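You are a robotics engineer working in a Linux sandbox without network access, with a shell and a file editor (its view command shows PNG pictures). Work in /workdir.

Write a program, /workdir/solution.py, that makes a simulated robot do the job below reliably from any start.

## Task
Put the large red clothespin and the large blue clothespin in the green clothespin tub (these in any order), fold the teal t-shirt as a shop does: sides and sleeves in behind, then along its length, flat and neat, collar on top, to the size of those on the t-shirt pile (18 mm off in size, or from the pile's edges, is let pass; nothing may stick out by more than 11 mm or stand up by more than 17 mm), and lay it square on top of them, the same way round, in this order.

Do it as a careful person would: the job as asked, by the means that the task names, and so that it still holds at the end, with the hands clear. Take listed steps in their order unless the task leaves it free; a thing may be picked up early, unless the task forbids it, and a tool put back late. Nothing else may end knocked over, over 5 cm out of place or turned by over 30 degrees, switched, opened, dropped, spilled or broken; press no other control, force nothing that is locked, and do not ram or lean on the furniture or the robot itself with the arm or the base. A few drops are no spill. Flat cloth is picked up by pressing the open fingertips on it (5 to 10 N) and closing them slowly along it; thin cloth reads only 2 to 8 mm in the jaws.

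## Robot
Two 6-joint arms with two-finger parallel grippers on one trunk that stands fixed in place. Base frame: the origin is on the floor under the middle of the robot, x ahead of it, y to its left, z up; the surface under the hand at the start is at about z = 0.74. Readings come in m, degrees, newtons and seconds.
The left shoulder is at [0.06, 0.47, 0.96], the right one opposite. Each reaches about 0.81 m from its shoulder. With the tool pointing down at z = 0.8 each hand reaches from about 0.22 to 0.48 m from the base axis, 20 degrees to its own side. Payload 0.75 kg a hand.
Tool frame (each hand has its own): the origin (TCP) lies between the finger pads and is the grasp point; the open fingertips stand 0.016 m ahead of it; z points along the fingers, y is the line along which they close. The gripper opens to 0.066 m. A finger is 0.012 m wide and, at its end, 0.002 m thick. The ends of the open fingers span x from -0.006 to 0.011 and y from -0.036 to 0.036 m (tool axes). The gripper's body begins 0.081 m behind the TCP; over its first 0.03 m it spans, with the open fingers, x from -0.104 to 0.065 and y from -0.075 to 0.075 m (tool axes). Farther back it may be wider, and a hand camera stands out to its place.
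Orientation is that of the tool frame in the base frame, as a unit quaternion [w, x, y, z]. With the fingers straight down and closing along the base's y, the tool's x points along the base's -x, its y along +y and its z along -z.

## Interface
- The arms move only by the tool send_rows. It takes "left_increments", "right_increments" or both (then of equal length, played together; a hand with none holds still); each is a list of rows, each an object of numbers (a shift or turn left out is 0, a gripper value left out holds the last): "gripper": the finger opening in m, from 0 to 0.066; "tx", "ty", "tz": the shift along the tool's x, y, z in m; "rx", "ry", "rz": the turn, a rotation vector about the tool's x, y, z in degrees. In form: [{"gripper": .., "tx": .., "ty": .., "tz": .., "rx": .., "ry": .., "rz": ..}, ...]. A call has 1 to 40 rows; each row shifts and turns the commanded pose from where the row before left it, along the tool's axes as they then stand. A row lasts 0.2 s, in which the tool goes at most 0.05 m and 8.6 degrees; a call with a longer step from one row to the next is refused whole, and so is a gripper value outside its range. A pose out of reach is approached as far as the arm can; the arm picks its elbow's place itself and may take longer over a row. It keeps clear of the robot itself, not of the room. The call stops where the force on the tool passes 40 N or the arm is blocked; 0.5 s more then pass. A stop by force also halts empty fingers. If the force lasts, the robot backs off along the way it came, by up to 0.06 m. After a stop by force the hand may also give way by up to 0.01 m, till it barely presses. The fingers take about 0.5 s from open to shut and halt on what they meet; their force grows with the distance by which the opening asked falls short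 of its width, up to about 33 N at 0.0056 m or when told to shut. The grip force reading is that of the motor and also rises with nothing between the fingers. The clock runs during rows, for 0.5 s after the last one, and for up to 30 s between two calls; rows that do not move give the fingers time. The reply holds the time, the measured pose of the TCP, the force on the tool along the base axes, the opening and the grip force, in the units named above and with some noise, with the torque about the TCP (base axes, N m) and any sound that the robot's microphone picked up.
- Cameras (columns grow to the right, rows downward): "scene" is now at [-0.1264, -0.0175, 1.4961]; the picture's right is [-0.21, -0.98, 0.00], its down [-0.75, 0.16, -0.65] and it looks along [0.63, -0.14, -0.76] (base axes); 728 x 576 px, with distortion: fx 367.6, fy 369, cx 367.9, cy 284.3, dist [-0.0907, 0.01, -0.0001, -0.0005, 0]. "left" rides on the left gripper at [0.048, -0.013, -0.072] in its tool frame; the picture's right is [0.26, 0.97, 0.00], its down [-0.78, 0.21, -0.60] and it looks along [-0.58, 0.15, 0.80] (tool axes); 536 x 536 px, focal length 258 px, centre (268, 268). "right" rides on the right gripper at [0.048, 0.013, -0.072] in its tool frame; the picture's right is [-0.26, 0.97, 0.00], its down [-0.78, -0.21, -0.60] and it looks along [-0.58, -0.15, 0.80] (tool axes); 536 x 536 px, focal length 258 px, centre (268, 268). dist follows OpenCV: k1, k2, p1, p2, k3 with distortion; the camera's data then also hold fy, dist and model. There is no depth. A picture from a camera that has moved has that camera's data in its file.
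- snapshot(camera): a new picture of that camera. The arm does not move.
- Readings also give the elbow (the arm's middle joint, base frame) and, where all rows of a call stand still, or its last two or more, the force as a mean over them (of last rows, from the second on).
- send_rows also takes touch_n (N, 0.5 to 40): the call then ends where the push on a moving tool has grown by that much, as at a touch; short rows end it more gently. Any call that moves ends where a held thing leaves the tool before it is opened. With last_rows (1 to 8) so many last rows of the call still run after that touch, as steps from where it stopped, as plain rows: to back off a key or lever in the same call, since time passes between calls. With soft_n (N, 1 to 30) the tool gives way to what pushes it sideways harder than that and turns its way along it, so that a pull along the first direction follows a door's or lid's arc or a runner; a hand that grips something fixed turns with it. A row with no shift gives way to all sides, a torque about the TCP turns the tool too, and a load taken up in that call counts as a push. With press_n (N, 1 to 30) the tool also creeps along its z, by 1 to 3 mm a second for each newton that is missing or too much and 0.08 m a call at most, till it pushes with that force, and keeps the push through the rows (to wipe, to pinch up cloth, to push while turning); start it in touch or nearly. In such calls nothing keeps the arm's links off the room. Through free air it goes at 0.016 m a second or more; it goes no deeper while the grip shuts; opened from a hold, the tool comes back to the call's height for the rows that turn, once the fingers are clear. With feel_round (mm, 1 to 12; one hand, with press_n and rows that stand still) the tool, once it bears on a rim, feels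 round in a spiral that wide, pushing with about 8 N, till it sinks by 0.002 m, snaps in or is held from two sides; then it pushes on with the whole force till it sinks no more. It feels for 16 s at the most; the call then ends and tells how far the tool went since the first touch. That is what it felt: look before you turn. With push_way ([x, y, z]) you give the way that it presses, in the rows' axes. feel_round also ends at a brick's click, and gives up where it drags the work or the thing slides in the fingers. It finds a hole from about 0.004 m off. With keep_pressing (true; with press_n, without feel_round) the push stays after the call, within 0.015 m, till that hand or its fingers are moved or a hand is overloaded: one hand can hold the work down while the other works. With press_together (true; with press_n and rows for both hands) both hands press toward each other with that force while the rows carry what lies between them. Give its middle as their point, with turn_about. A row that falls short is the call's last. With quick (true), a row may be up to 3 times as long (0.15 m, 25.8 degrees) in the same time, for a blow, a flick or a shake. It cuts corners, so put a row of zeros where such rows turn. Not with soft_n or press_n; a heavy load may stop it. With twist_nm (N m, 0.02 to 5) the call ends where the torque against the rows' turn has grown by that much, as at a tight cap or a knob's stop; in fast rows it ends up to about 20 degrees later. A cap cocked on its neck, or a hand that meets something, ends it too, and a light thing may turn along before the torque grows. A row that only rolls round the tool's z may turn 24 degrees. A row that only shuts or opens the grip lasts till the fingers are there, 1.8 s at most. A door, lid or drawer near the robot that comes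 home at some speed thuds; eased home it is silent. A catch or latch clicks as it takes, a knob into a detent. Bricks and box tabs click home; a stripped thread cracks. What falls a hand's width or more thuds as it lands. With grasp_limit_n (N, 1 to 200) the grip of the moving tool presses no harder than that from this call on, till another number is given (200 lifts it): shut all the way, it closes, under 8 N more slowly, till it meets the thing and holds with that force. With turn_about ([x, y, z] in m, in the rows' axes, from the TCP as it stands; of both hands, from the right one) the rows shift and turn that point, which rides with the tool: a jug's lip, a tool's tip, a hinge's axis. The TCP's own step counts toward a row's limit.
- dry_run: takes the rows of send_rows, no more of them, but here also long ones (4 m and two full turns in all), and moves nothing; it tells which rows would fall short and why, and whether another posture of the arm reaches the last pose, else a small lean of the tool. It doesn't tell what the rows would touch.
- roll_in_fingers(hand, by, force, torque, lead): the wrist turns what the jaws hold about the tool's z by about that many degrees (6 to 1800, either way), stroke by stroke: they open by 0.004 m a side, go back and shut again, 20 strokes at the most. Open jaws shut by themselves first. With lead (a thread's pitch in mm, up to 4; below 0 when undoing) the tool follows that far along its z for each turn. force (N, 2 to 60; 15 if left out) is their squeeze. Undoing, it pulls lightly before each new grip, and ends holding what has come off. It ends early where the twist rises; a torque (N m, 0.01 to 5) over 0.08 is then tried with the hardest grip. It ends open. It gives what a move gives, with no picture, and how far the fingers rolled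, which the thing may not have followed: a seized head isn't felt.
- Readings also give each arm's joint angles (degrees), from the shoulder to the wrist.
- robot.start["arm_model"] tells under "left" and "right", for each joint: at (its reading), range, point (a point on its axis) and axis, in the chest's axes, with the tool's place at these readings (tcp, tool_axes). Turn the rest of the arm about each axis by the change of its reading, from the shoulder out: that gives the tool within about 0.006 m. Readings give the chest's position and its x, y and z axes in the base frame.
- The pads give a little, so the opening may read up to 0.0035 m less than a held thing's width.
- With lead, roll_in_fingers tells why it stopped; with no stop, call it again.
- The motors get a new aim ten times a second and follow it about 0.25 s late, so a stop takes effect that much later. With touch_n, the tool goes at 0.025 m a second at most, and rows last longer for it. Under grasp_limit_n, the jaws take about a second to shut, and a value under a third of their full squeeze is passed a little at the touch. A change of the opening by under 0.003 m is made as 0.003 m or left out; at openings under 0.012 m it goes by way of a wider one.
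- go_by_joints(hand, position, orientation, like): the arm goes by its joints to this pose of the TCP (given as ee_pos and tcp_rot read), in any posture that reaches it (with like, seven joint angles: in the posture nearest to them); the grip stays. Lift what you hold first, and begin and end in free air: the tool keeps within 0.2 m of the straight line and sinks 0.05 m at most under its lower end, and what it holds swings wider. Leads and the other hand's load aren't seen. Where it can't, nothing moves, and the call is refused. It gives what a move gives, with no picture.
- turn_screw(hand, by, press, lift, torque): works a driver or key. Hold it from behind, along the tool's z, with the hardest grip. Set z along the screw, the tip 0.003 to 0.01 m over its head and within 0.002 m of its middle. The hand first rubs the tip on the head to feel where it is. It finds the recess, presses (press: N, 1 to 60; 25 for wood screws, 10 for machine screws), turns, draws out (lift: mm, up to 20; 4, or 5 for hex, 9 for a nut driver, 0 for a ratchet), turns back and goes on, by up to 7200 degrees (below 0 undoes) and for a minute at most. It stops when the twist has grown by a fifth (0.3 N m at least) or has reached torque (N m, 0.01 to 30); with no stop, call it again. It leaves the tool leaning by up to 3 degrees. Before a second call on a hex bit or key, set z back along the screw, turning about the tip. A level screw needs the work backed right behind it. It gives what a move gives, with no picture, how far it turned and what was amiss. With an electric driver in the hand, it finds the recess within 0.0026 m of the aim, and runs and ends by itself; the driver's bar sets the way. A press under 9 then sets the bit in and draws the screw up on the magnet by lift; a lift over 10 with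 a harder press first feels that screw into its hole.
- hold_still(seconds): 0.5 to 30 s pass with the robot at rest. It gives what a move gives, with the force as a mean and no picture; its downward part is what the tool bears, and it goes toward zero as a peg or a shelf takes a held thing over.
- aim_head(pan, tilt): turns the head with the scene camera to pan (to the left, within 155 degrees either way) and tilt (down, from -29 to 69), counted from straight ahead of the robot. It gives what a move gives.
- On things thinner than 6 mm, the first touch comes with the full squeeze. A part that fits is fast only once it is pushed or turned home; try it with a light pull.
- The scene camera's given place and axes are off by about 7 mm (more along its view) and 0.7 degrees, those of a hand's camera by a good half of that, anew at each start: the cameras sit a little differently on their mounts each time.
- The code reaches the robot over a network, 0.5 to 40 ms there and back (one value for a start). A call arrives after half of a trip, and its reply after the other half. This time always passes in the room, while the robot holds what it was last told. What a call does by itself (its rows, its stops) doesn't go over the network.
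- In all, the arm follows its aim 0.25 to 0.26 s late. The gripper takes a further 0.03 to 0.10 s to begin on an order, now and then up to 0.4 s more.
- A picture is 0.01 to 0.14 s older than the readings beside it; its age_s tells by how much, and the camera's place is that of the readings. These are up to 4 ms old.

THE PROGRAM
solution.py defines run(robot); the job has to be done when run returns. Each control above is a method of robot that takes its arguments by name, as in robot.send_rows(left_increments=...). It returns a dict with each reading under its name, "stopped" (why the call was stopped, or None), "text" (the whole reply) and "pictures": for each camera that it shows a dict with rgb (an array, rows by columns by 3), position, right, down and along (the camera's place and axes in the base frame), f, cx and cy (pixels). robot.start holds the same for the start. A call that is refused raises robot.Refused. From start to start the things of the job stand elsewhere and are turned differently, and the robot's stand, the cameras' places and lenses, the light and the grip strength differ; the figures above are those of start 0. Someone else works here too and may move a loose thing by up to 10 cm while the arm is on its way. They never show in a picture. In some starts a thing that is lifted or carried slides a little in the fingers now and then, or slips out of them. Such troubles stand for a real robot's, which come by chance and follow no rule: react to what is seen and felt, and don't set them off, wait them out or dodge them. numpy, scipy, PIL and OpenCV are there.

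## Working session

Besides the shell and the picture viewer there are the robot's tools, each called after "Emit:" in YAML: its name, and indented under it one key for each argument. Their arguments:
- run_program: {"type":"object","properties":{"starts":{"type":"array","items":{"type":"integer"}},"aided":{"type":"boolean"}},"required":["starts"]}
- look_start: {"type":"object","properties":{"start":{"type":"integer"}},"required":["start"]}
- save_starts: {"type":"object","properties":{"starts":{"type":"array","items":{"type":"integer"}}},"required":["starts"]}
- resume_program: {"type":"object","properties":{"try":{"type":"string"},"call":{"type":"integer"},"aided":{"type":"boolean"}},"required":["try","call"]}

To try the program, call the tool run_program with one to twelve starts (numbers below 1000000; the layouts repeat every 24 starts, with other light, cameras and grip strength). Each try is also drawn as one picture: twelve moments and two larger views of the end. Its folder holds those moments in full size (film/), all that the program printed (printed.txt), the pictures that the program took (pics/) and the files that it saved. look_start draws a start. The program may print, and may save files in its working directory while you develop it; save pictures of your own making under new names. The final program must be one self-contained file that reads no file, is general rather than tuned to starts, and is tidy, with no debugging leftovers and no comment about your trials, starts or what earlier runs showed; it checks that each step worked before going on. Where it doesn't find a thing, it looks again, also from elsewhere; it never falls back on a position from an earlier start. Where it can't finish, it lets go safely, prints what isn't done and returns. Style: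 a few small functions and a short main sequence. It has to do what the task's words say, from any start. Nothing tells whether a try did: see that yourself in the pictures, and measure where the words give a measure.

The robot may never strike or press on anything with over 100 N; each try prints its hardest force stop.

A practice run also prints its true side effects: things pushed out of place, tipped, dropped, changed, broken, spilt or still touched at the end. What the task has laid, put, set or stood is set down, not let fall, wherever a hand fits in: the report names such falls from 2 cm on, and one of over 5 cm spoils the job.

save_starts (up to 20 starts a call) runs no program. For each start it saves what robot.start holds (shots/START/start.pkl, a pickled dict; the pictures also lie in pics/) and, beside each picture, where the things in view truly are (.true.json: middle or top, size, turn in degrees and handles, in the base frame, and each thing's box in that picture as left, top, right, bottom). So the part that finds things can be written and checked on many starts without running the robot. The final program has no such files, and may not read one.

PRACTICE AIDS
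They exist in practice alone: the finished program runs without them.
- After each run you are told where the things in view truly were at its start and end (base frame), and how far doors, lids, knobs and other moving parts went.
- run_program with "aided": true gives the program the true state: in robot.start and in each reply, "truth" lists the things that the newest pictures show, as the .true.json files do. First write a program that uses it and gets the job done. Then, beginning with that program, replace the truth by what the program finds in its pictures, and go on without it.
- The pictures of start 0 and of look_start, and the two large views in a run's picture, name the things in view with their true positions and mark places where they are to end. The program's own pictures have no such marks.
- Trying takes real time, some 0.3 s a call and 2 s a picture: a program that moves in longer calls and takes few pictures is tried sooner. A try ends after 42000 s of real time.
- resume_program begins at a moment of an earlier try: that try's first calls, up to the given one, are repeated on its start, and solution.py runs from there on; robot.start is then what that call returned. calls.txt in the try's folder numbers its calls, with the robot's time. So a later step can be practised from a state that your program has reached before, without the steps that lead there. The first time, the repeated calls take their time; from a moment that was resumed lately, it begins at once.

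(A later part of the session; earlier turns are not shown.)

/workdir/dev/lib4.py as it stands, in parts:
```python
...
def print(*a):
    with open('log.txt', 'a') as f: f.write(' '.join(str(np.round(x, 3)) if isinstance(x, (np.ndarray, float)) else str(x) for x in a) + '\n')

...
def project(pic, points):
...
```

View /tmp/m1.png

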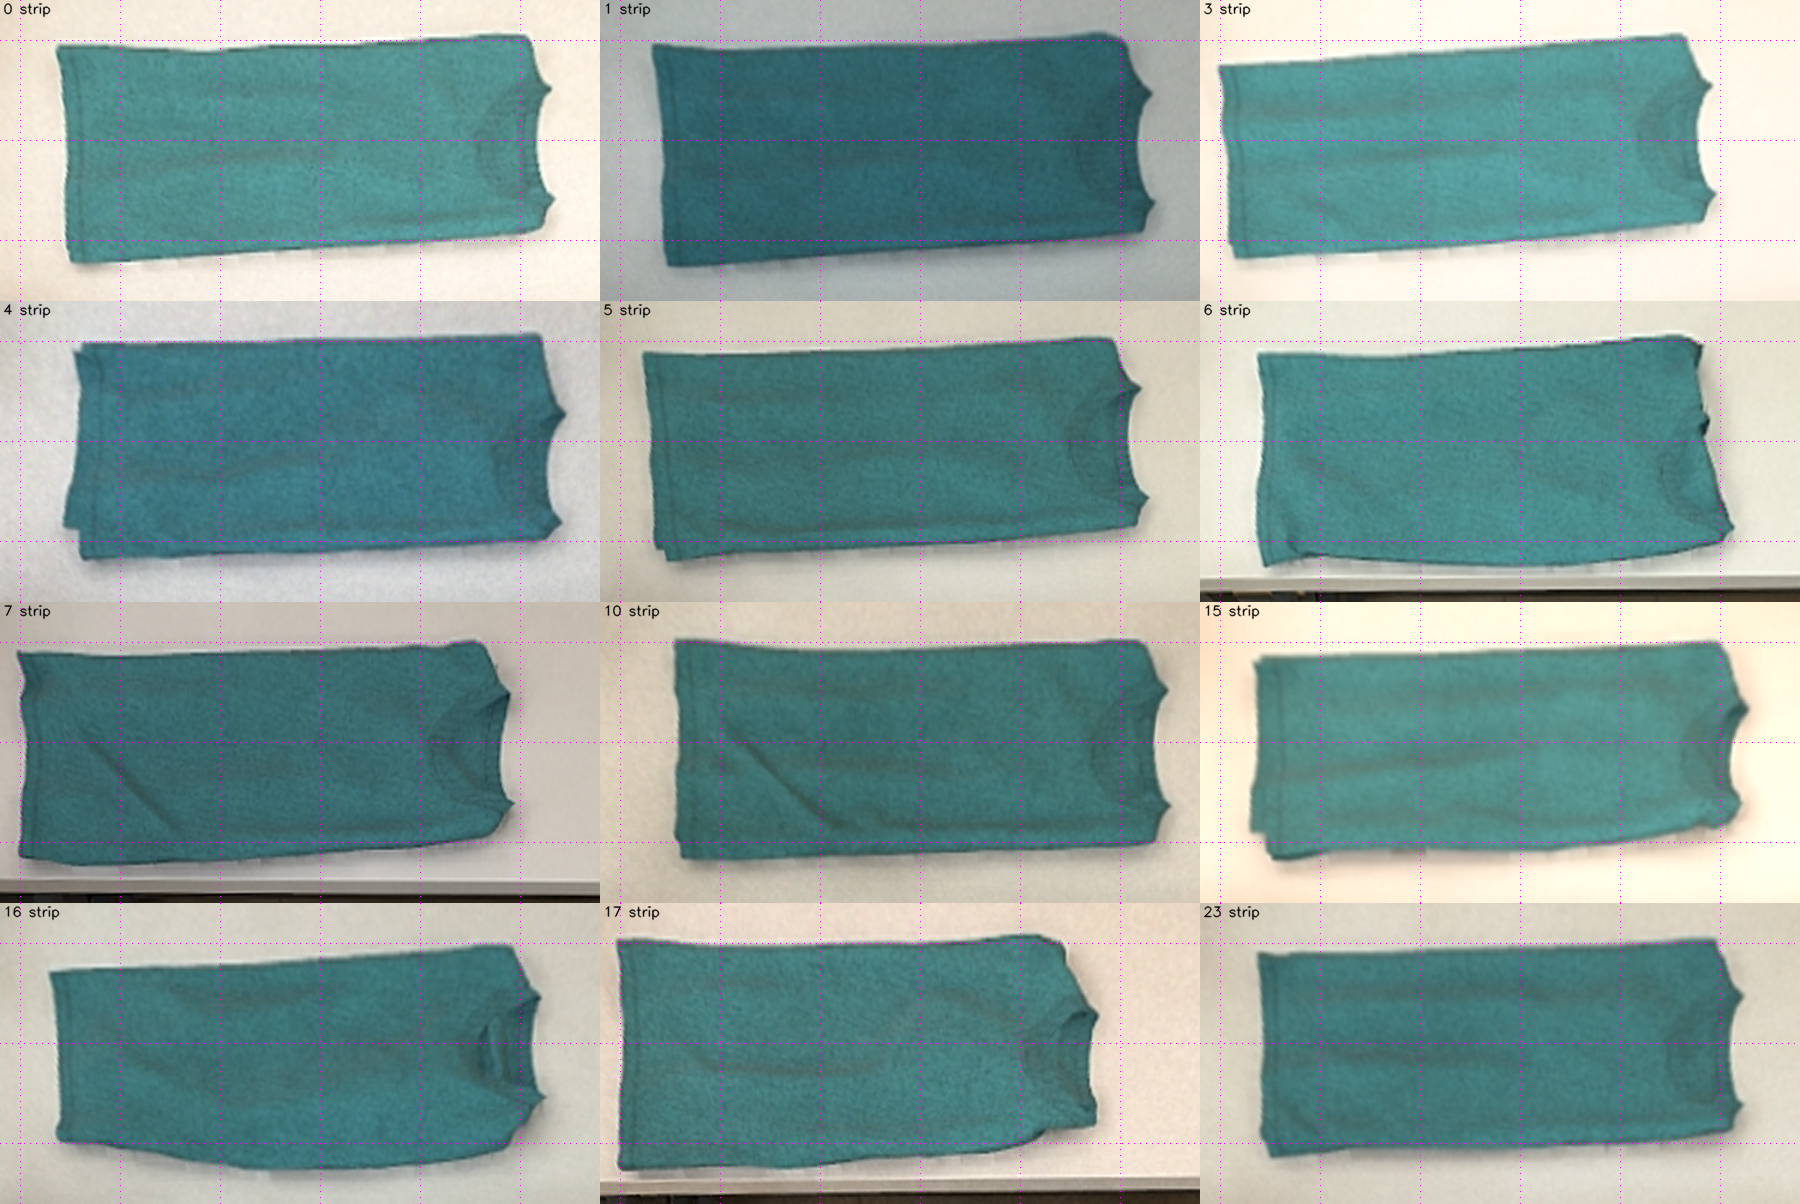

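View /tmp/m2.png

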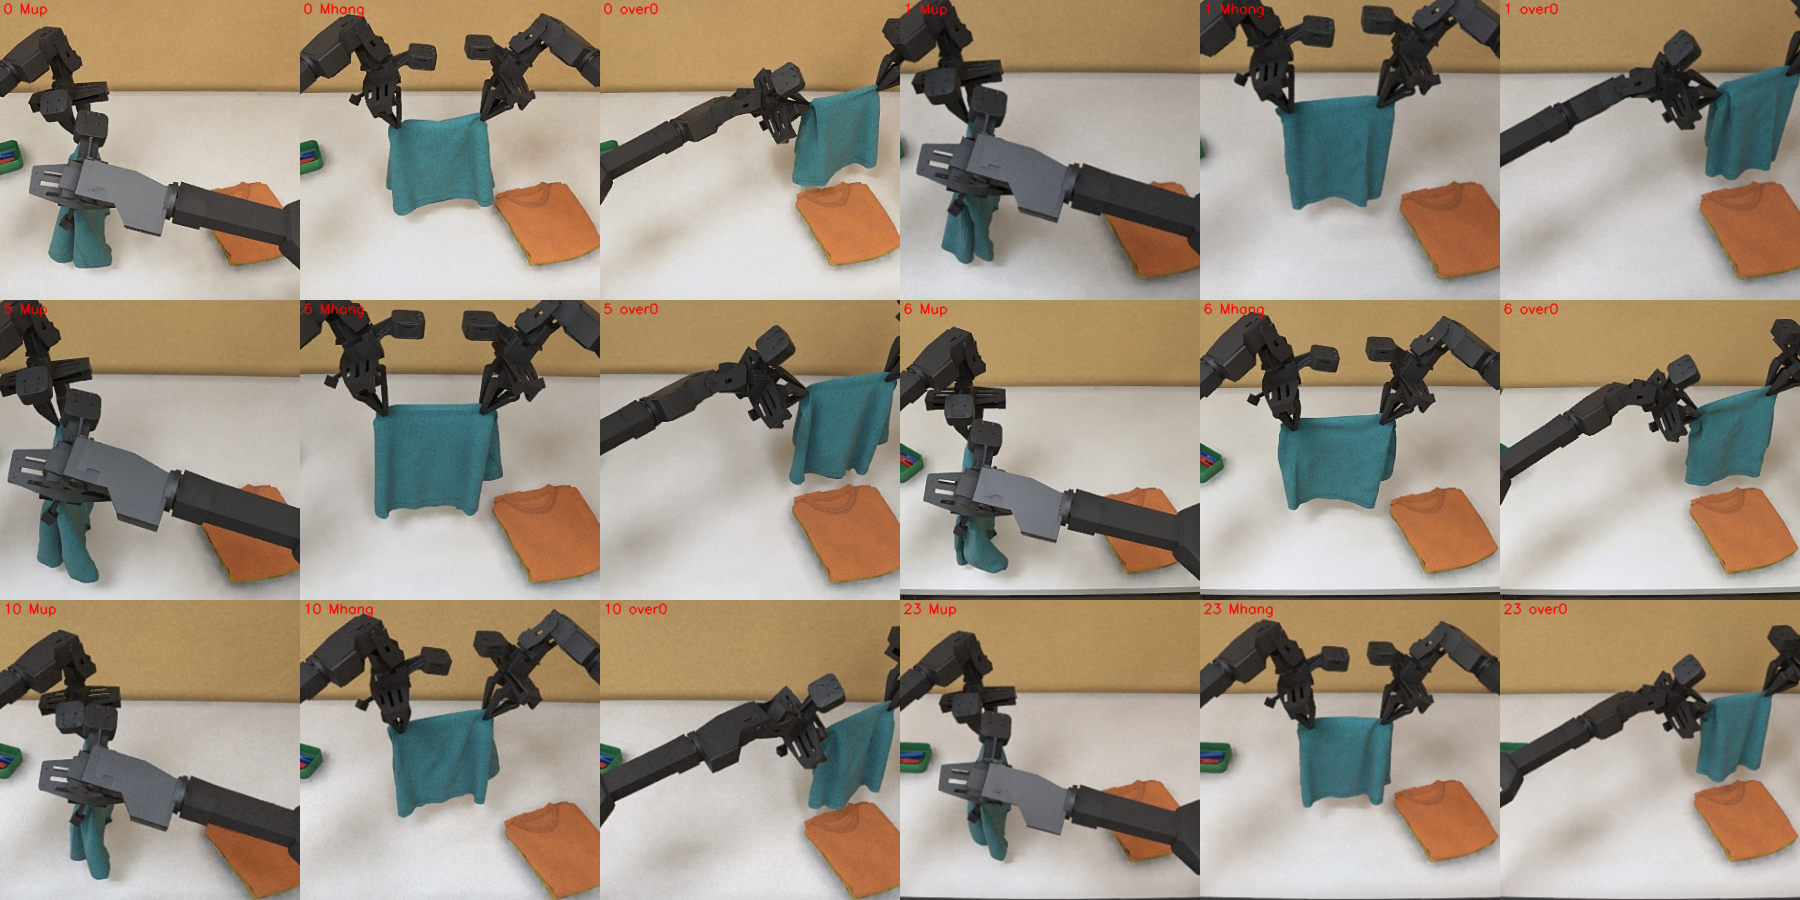

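```bash
cd /workdir; ls dev; for r in 005 006 007 008 009 010 011 012 013 014 015 016 017 018; do d=$(ls -d runs/${r}_* | head -1); echo "== $r $(ls -d runs/${r}_* | wc -l) : $(grep -o '^def [a-z_0-9]*' $d/solution.py | tail -9 | cut -c5- | tr '\n' ' ') | $(ls $d | grep tag_ | sed 's/tag_//;s/.npz//' | tr '\n' ' ')"; done
```

```text
cam.py
chain.py
crop.py
e.py
e014.py
e015.py
e016.py
e017.py
e018.py
e019.py
fake.py
lib0.py
lib1.py
lib2.py
lib3.py
lib4.py
mk.py
mont.py
t.py
view.py
== 005 1 : quat_rot down tilted radial short run  | 
== 006 1 : quat_rot tool radial wrist_reach reach tip_height at run  | 
== 007 1 : near_angle unit lean radial wrist_reach reach tip_height at run  | 
== 008 1 : near_angle unit lean radial wrist_reach reach tip_height at run  | 
== 009 1 : near_angle unit lean radial wrist_reach reach tip_height at run  | 
== 010 3 : reach tip_height at wrist_angles clear_table pinch both park run  | 
== 011 8 : at wrist_angles clear_table pinch both park toward open_by_sleeves run  | 
== 012 12 : clear_table open_by_sleeves open_by_hem arc turn_over side_fold length_fold transfer run  | carry end endr flat grabr hang hangb heap hemhang laid lay1 leftfold lefthalf lenfold lenhold over pile rightfold righthalf start stretch 
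== 013 12 : open_by_sleeves open_by_hem ends pair first_side second_side length_fold push_pile run  | flat hang hangb heap hemhang heml hemprel hemprer hemr lay1 mhang ml mprel mprer mr neck p0 p1 p2 pack s1 s1hang s1l s1prel s1prer s1r s2 s2hang s2l s2prel s2prer s2r start stretch 
== 014 12 : edge_line collar first_side second_side hem_over push_pile see_pile transfer run  | A Ahold Al Aprel Aprer Ar B Bhang Bl Bprel Bprer Br H Hapex Hl Hprel Hprer Hr R Thang Tl Tlaid Tlaidl Tlaidr Tprel Tprer Tr end endr flat hang hangb heap lay1 p0 p1 pack start stretch 
== 015 12 : first_side second_side end_over hang_and_lay by_middle by_fold trail_round by_sides run  | Mhang Mhangr Ml Mprel Mprer Mr Mup R Thang Thangr Tl Tprel Tprer Tr Tup Z0 Z00l Z00prel Z00prer Z00r Z0hang Z0mid Z1 Z10l Z10prel Z10prer Z10r Z1hang Z1mid end endr flat hang hangb heap lay1 p0 p1 pack pack2 start stretch 
== 016 12 : pointing grip_sides slide_off by_middle by_shoulders packet relay by_collar_end run  | Mhang Mhangr Ml Mlaid Mprel Mprer Mr Mup R Thang Tl Tlaid Tprel Tprer Tr Tup Z0 Z00l Z00prel Z00prer Z00r Z0hang Z0mid end endr flat hang hangb heap lay1 p0 p1 pack pack2 start stretch 
== 017 12 : tighten sides lay_across ridge grip_along lay_along packet bring_pile run  | Mhang Mhangr Ml Mlaid Mprel Mprer Mr Mup R Z0 Z00l Z00prel Z00prer Z00r Z0hang Z0mid end end2 endr0 endr1 flat hang hangb heap lay1 p0 p1 start stretch 
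== 018 12 : holding take_fold_line widths z_fold shoulder_grips extents tighten s_fold run  | R Sl Sprel Sprer Sr Z0 Z0l Z0prel Z0prer Z0r Z1 Z2 back end endr flat hang hang0 hang1 hangb heap laid0 laid1 lay1 mid0 mid1 p0 p1 start stretch strip up 
```

```bash
cd /workdir; COLS=6 python3 dev/view.py 014 all A,B,pack 0.18 0.74 -0.30 0.44 0.0025 0.748; cp /tmp/m.png /tmp/m1.png; COLS=6 python3 dev/view.py 018 all @hang0,end 0.18 0.62 -0.46 -0.02 0.0015 0.795; cp /tmp/m.png /tmp/m2.png; sed -n '/^def shoulder_grips/,/^def run/p' dev/e018.py | cut -c1-260
```

```text
def shoulder_grips(A, pic, mode, inset, deep):
    C = cloth(pic, TABLE + 0.008); o, ang, half, length = strip_frame(C, -90, 0.08, 0.38); print('strip', o, ang, half, length)
    u, v = unit(ang), unit(ang + 90)
    edge = dict(zip(HANDS[::-1], ends(C, o, v, u, length - 0.07)))
    corner = np.mean([ends(C, o, u, v, edge[h] - s * 0.012)[1] - 0.008 for h, s in SIDE.items()]); print('corner', corner, edge)
    corner = np.clip(corner, length - 0.05, length - 0.03)
    pins = {h: o + u * (corner - deep) + v * (edge[h] - s * inset) for h, s in SIDE.items()}
    opening = 0.046 if mode == 'ridge' else 0.066; held = {}
    def pose(h, w, z):
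        p = at(pins[h] + (v * SIDE[h] if mode == 'side' else u) * (opening if mode == 'ridge' else w) / 2, z)
        return landed(holding(h, p, ang, 0, 2, 0, (20, 1, 20)) if mode == 'side' else holding(h, p, ang, -90 * SIDE[h], 18 * (h == 'right'), -4 * (mode == 'top'), (1, 4, 20)), w, z)
    for hands in (['right'], ['left']) if mode == 'side' else (['left'], ['right']):
        fix = hover(A, pic, {h: pose(h, opening, TABLE) for h in hands}, {h: pins[h] + u * deep + v * SIDE[h] * inset for h in hands}, opening, 'S')
        at_ = lambda w, z, **k: {**{h: shifted(pose(h, w, z), fix[h]) for h in hands}, **{h + '_grip': w for h in hands}, **k}
        A.play(at_(opening, TABLE + 0.015), at_(opening, TABLE - 0.006, step=0.012))
        z = {h: float(A.pose(h)[2] - A.cmd[h][2]) for h in hands}; print('contact', z)
        for h in hands: fix[h] = fix[h] + UP * np.clip(z[h] - 0.010, -0.004, 0.006)
        z = TABLE - (0.011 if mode == 'ridge' else 0.006)
        A.play(*[at_(opening * k, z, rows=2) for k in (0.75, 0.45)], at_(0.014, z, rows=2), at_(0.0, z))
        for h in hands: A.snap(h, 'S' + h[0]); held[h] = tips(A.cmd[h])
        if len(held) == 1: A.play({h: holding(h, at(held[h], TABLE + 0.010), ang, -90 * SIDE[h] * (mode != 'side'), 25, 0, (2, 1, 4)) for h in hands})
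    print('pinched S', [A.width(h) for h in HANDS])
    return held, ang, corner - deep + 0.004 * (mode == 'ridge'), length

def extents(pic, o, yaw, z, at_s, at_v):
    C = cloth(pic, z); w, v = unit(yaw), unit(yaw + 90)
    across = np.array([ends(C, o, v, w, s) for s in at_s]); along = np.array([ends(C, o, w, v, a) for a in at_v])
    print('extents v', np.round(across.T * 1000).astype(int).tolist(), 's', np.round(along.T * 1000).astype(int).tolist())
    return across, along

def tighten(A, leg, most):
    gap = lambda: np.linalg.norm(tips(A.pose('left')) - tips(A.pose('right')))
    while A.span < most:
        A.span += 0.012; A.play(leg()); print('tighten', A.span, gap())
        if A.span - gap() > 0.02: break
    A.span = min(gap() + 0.003, A.span)

def s_fold(A, held, ang, hang, length, c, yaw, mode, stretch, lays):
    m = (held['left'] + held['right']) / 2; A.span = (held['left'] - held['right']) @ unit(ang + 90) + stretch
    w, v = unit(yaw), unit(yaw + 90); o = c - w * L / 2; sideways = mode == 'side'
    def carry(p, z, to, out, pitch, step=0.03):
        return {**{h: holding(h, at(p, z) + unit(to + 90) * s * A.span / 2, to, 0 if sideways else -90 * s, out, pitch) for h, s in SIDE.items()}, 'step': step}
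    hem, side, end = 0.23, 0.0, 0.252 - (length - hang); print('hang', hang, 'end', end, 'span', A.span)
    up, down = ((62, 45), (52, 25)) if sideways else ((25, 30), (20, 10 if mode == 'top' else 35))
    leg = lambda s, h, lean, step=0.028: carry(o + w * s + v * side, TOP + h, yaw, *lean, step)
    A.play(carry(m - unit(ang) * 0.02, 0.82, ang, 22, 10), carry(m - unit(ang) * 0.08, TABLE + hang + 0.02, ang, 25, 30, 0.04))
    A.snap(tag='up')
    A.play(carry([0.45, 0.04], TOP + hang + 0.04, -40, *up, 0.035))
    for i in range(lays):
        A.play(leg(hem + 0.025, hang + 0.035, up), dict(rows=1))
        if sideways and i == 0: tighten(A, lambda: leg(hem + 0.025, hang + 0.035, up), 0.175)
        A.snap(tag=f'hang{i}')
        A.play(leg(hem + 0.01, hang + 0.005, up, 0.02), leg(hem - 0.045, hang - 0.04, up, 0.02), leg(-0.035, hang - hem - 0.005, up), leg(-0.025, hang - hem - 0.03, up))
        mid, _ = extents(A.snap(tag=f'mid{i}'), o, yaw, TOP + 0.008, (0.16, 0.20), (-0.06, 0, 0.06))
        A.play(leg(0.06, 0.135, up, 0.022), leg(end - 0.045, 0.095, down, 0.02), leg(end - 0.012, 0.065, down, 0.02), leg(end - (0.004 if mode == 'top' else 0.022), 0.028, down, 0.015), leg(end, 0.018, (down[0], down[1] * 0.5), 0.012))
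        across, along = extents(A.snap(tag=f'laid{i}'), o, yaw, TOP + 0.015, (0.03, 0.07, 0.11), (-0.06, 0, 0.06))
        if i == lays - 1: break
        side -= float(np.clip(across.mean(), -0.025, 0.025)); hem -= float(np.clip(1.6 * (along[:, 0].mean() + 0.003), -0.04, 0.04)); print('correct', side, hem)
        A.play(leg(0.10, 0.15, up), leg(0.13, hang - 0.06, up, 0.035))
    if sideways:
        A.play({**{h: shifted(A.cmd[h], UP * 0.003) for h in HANDS}, 'left_grip': 0.02, 'right_grip': 0.02, 'rows': 2},
               {**{h: shifted(A.cmd[h], UP * 0.008 + v * s * ((W - A.span) / 2 + 0.015)) for h, s in SIDE.items()}, 'step': 0.012})
    else:
        out = lambda s, h: {**leg(end + s, h, (down[0], down[1] * 0.5), 0.012), 'left_grip': 0.028, 'right_grip': 0.028}
        A.play({**out(0.012, 0.024), 'rows': 2}, out(0.065, 0.04))
    park(A)
    return o

# mode, inset, deep, stretch, vh, (hem width, shoulder width)
N, M, B = (0.072, (0.165, 0.208)), (0.082, (0.178, 0.208)), (0.092, (0.19, 0.208))
VARIANTS = [('side', 0.045, 0.02, 0, *M), ('ridge', 0.02, 0.04, 0.012, *M), ('side', 0.045, 0.02, 0, *N), ('top', 0.02, 0.038, 0.012, *N),
            ('side', 0.035, 0.015, 0, *B), ('ridge', 0.03, 0.048, 0.015, *N), ('side', 0.035, 0.015, 0, *M), ('top', 0.015, 0.03, 0.012, *M),
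            ('side', 0.045, 0.032, 0, *M), ('ridge', 0.015, 0.032, 0.015, *B), ('side', 0.028, 0.02, 0, *N), ('top', 0.028, 0.045, 0.015, *M)]

def run(robot):
```

View /tmp/m1.png

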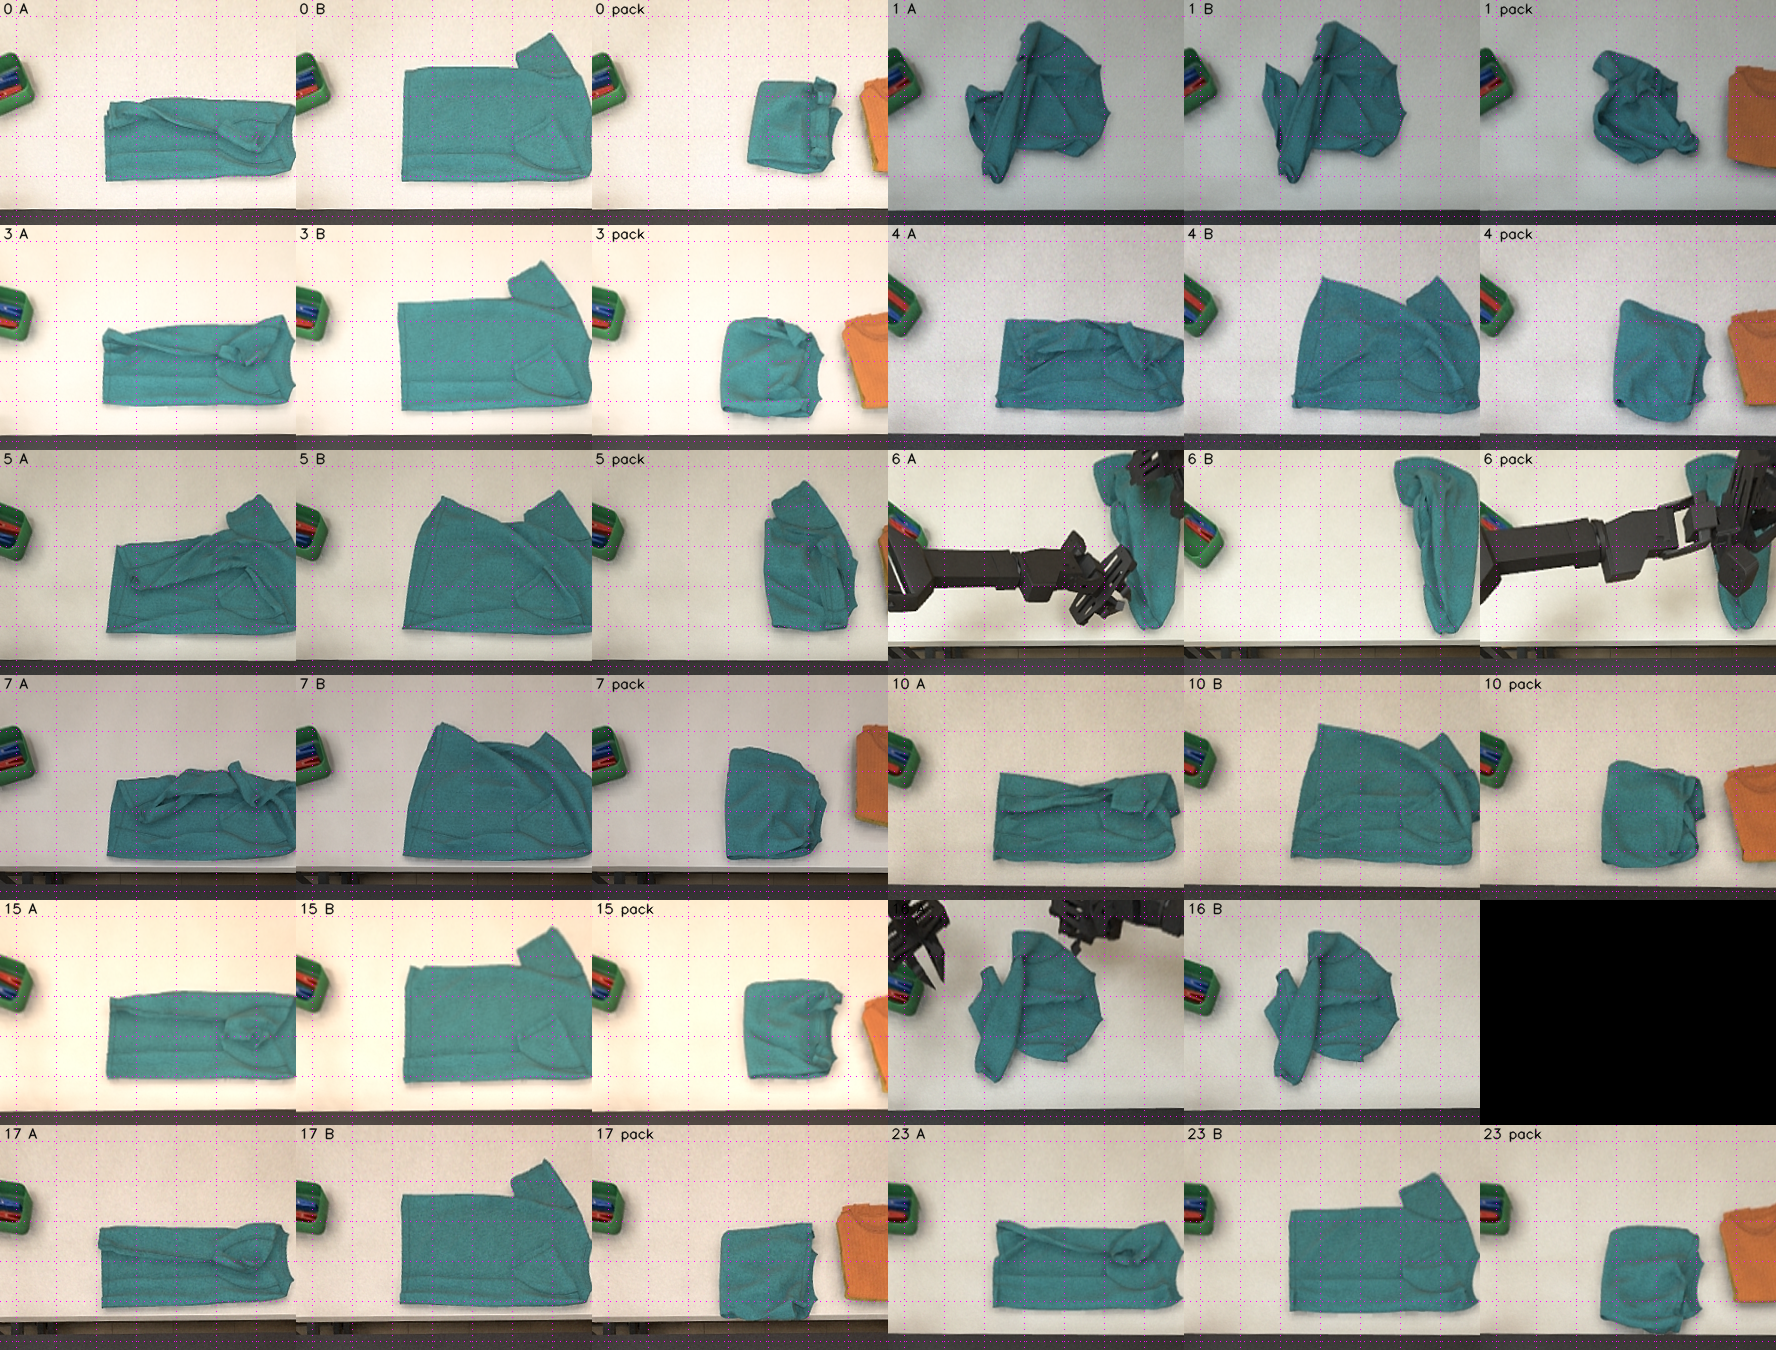

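View /tmp/m2.png

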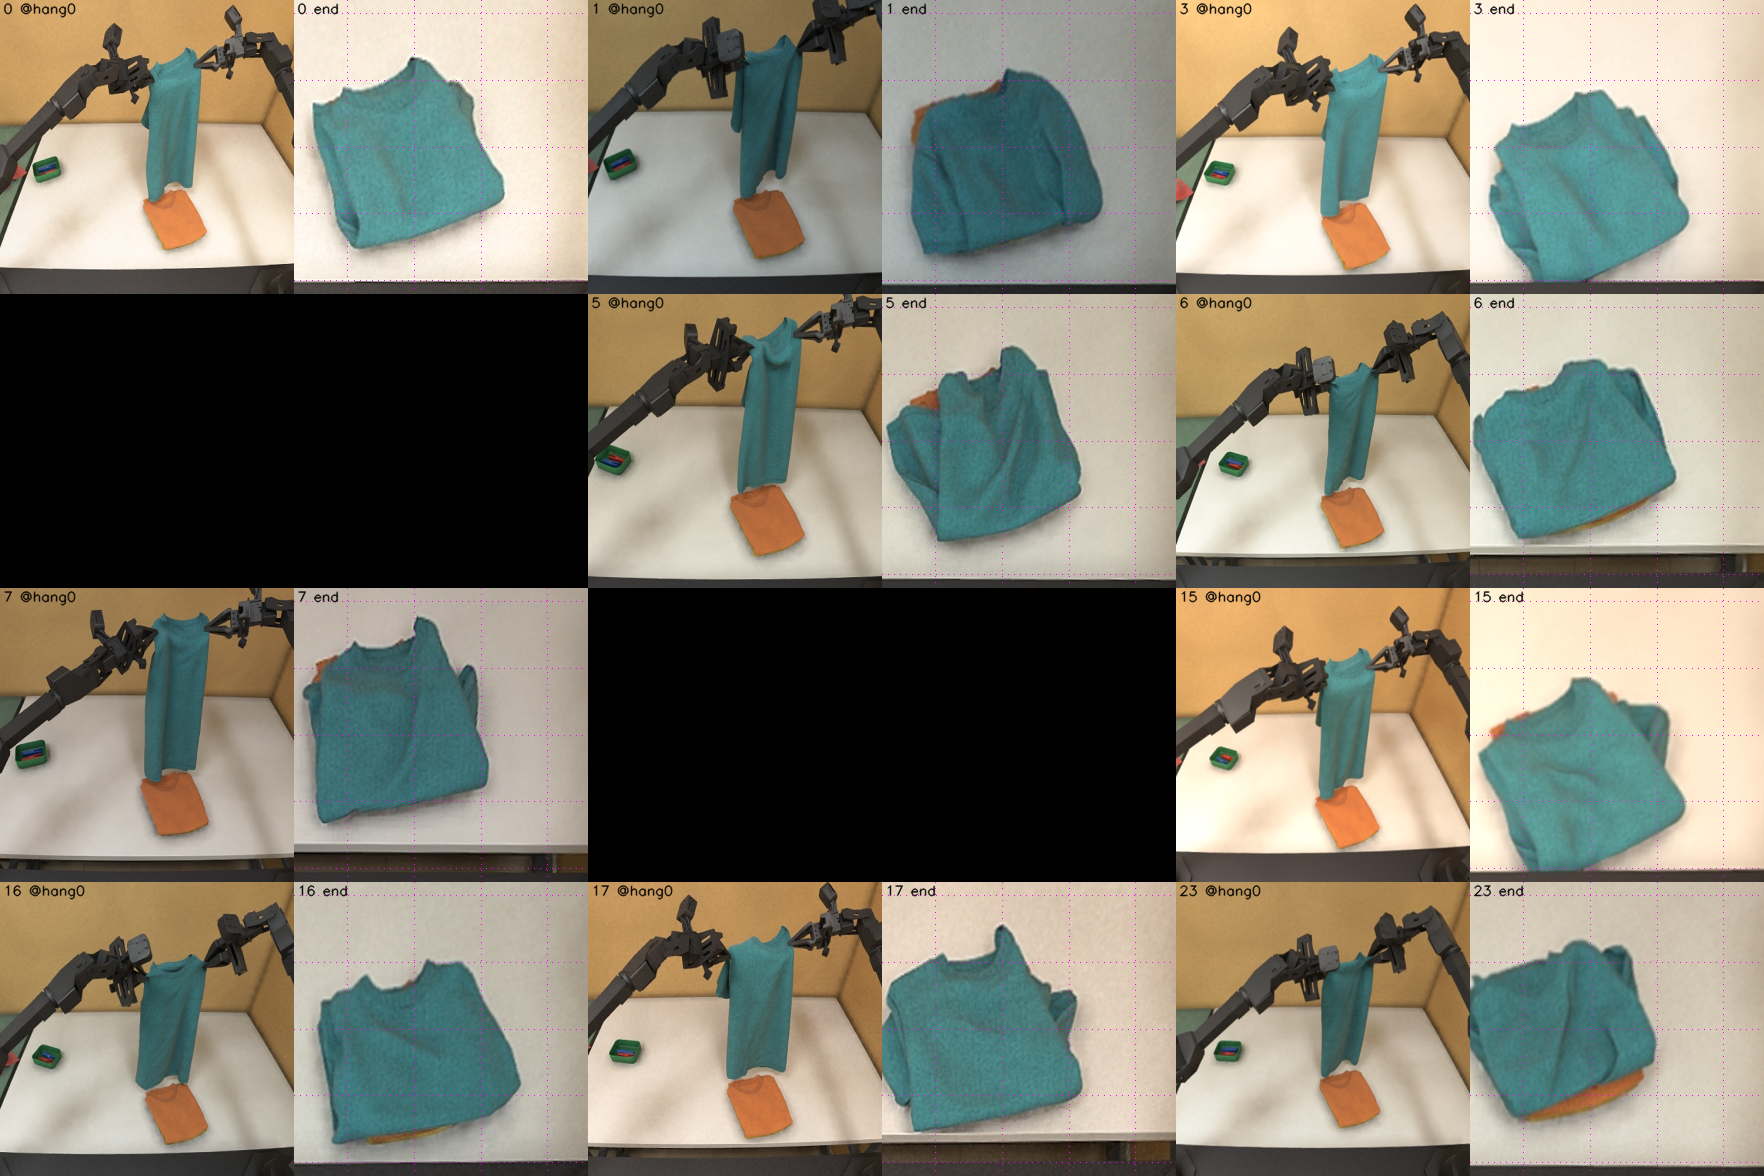

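```bash
cd /workdir; cat > dev/truthof.py <<'EOF'
import re, ast, numpy as np, glob, sys
sys.path.insert(0,'/workdir/dev')
def truth(d, tag):
    out=None
    for l in open(d+'/log.txt'):
        m=re.match(r'#\d+ snap scene (\S+) own=(\[\[.*?\]\]) neck=(\[.*?\])',l)
        if m and m[1]==tag: out=(np.array(ast.literal_eval(m[2])),np.array(ast.literal_eval(m[3])))
    return out
def fix(d):
    for l in open(d+'/log.txt'):
        m=re.match(r'fix \[(.*?)\]',l)
        if m: return np.array(m[1].split(),float)
def load(d,t):
    import os
    f=f'{d}/tag_{t}.npz'
    return {k:(v if v.ndim else float(v)) for k,v in np.load(f).items()} if os.path.exists(f) else None
EOF
cat > /tmp/v1.py <<'EOF'
import sys; sys.path.insert(0,'/workdir/dev')
from truthof import *; import lib4, cv2
ims=[]
for s in [0,1,3,4,5,6,7,10,15,16,17,23]:
    d=f'/workdir/runs/020_start{s}'; own,neck=truth(d,'hang')
    print(s, own.tolist(), neck)
    for t,box in (('hang',(270,470,0,330)),('hangb',(68,468,0,536))):
        p=load(d,t); im=np.clip(p['rgb']/p['white']*225,0,255).astype(np.uint8).copy()
        for q,c in zip([*own,neck],[(255,0,0),(255,128,0),(0,0,255),(255,0,255),(255,255,0)]):
            cv2.circle(im,tuple(map(int,lib4.project(p,q))),4,c,1)
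        im=im[box[2]:box[3],box[0]:box[1]]; k=400/im.shape[0]
        ims.append(cv2.resize(im,None,fx=k,fy=k)[:400,:,::-1])
cv2.imwrite('/tmp/m.png',np.vstack([np.hstack(ims[k:k+6]) for k in range(0,24,6)]))
EOF
python3 /tmp/v1.py
```

```text
0 [[0.437, 0.009, 0.913], [0.474, -0.025, 1.091], [0.431, 0.017, 1.36], [0.417, -0.065, 0.923]] [0.495 0.036 1.157]
1 [[0.427, 0.026, 0.914], [0.464, -0.02, 1.095], [0.436, 0.032, 1.358], [0.388, -0.052, 0.921]] [0.518 0.009 1.157]
3 [[0.444, 0.057, 0.913], [0.419, -0.032, 1.095], [0.431, 0.019, 1.361], [0.377, -0.033, 0.922]] [0.503 0.    1.159]
4 [[0.412, 0.052, 0.932], [0.509, 0.024, 1.13], [0.423, 0.011, 1.363], [0.409, -0.063, 0.951]] [0.501 0.027 1.177]
5 [[0.456, 0.019, 0.899], [0.51, 0.013, 1.08], [0.436, 0.021, 1.364], [0.391, -0.03, 0.907]] [0.504 0.008 1.141]
6 [[0.365, 0.022, 0.913], [0.531, 0.018, 1.103], [0.437, 0.019, 1.353], [0.424, -0.052, 0.916]] [0.525 0.023 1.147]
7 [[0.493, 0.058, 0.892], [0.423, -0.032, 1.073], [0.444, 0.044, 1.354], [0.417, 0.021, 0.897]] [ 0.41  -0.061  1.129]
10 [[0.428, 0.025, 0.894], [0.488, 0.042, 1.079], [0.435, 0.009, 1.353], [0.412, -0.055, 0.912]] [0.484 0.046 1.144]
15 [[0.437, 0.01, 0.911], [0.461, -0.039, 1.09], [0.429, 0.02, 1.36], [0.369, -0.02, 0.932]] [ 0.474 -0.052  1.165]
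16 [[0.44, 0.056, 0.913], [0.424, -0.019, 1.093], [0.435, 0.024, 1.369], [0.445, -0.052, 0.932]] [0.492 0.068 1.168]
17 [[0.429, 0.001, 0.895], [0.494, -0.001, 1.077], [0.434, 0.016, 1.364], [0.376, -0.027, 0.906]] [ 0.506 -0.013  1.148]
23 [[0.472, 0.021, 0.907], [0.453, -0.028, 1.082], [0.432, 0.036, 1.355], [0.356, 0.003, 0.916]] [ 0.485 -0.029  1.153]
```

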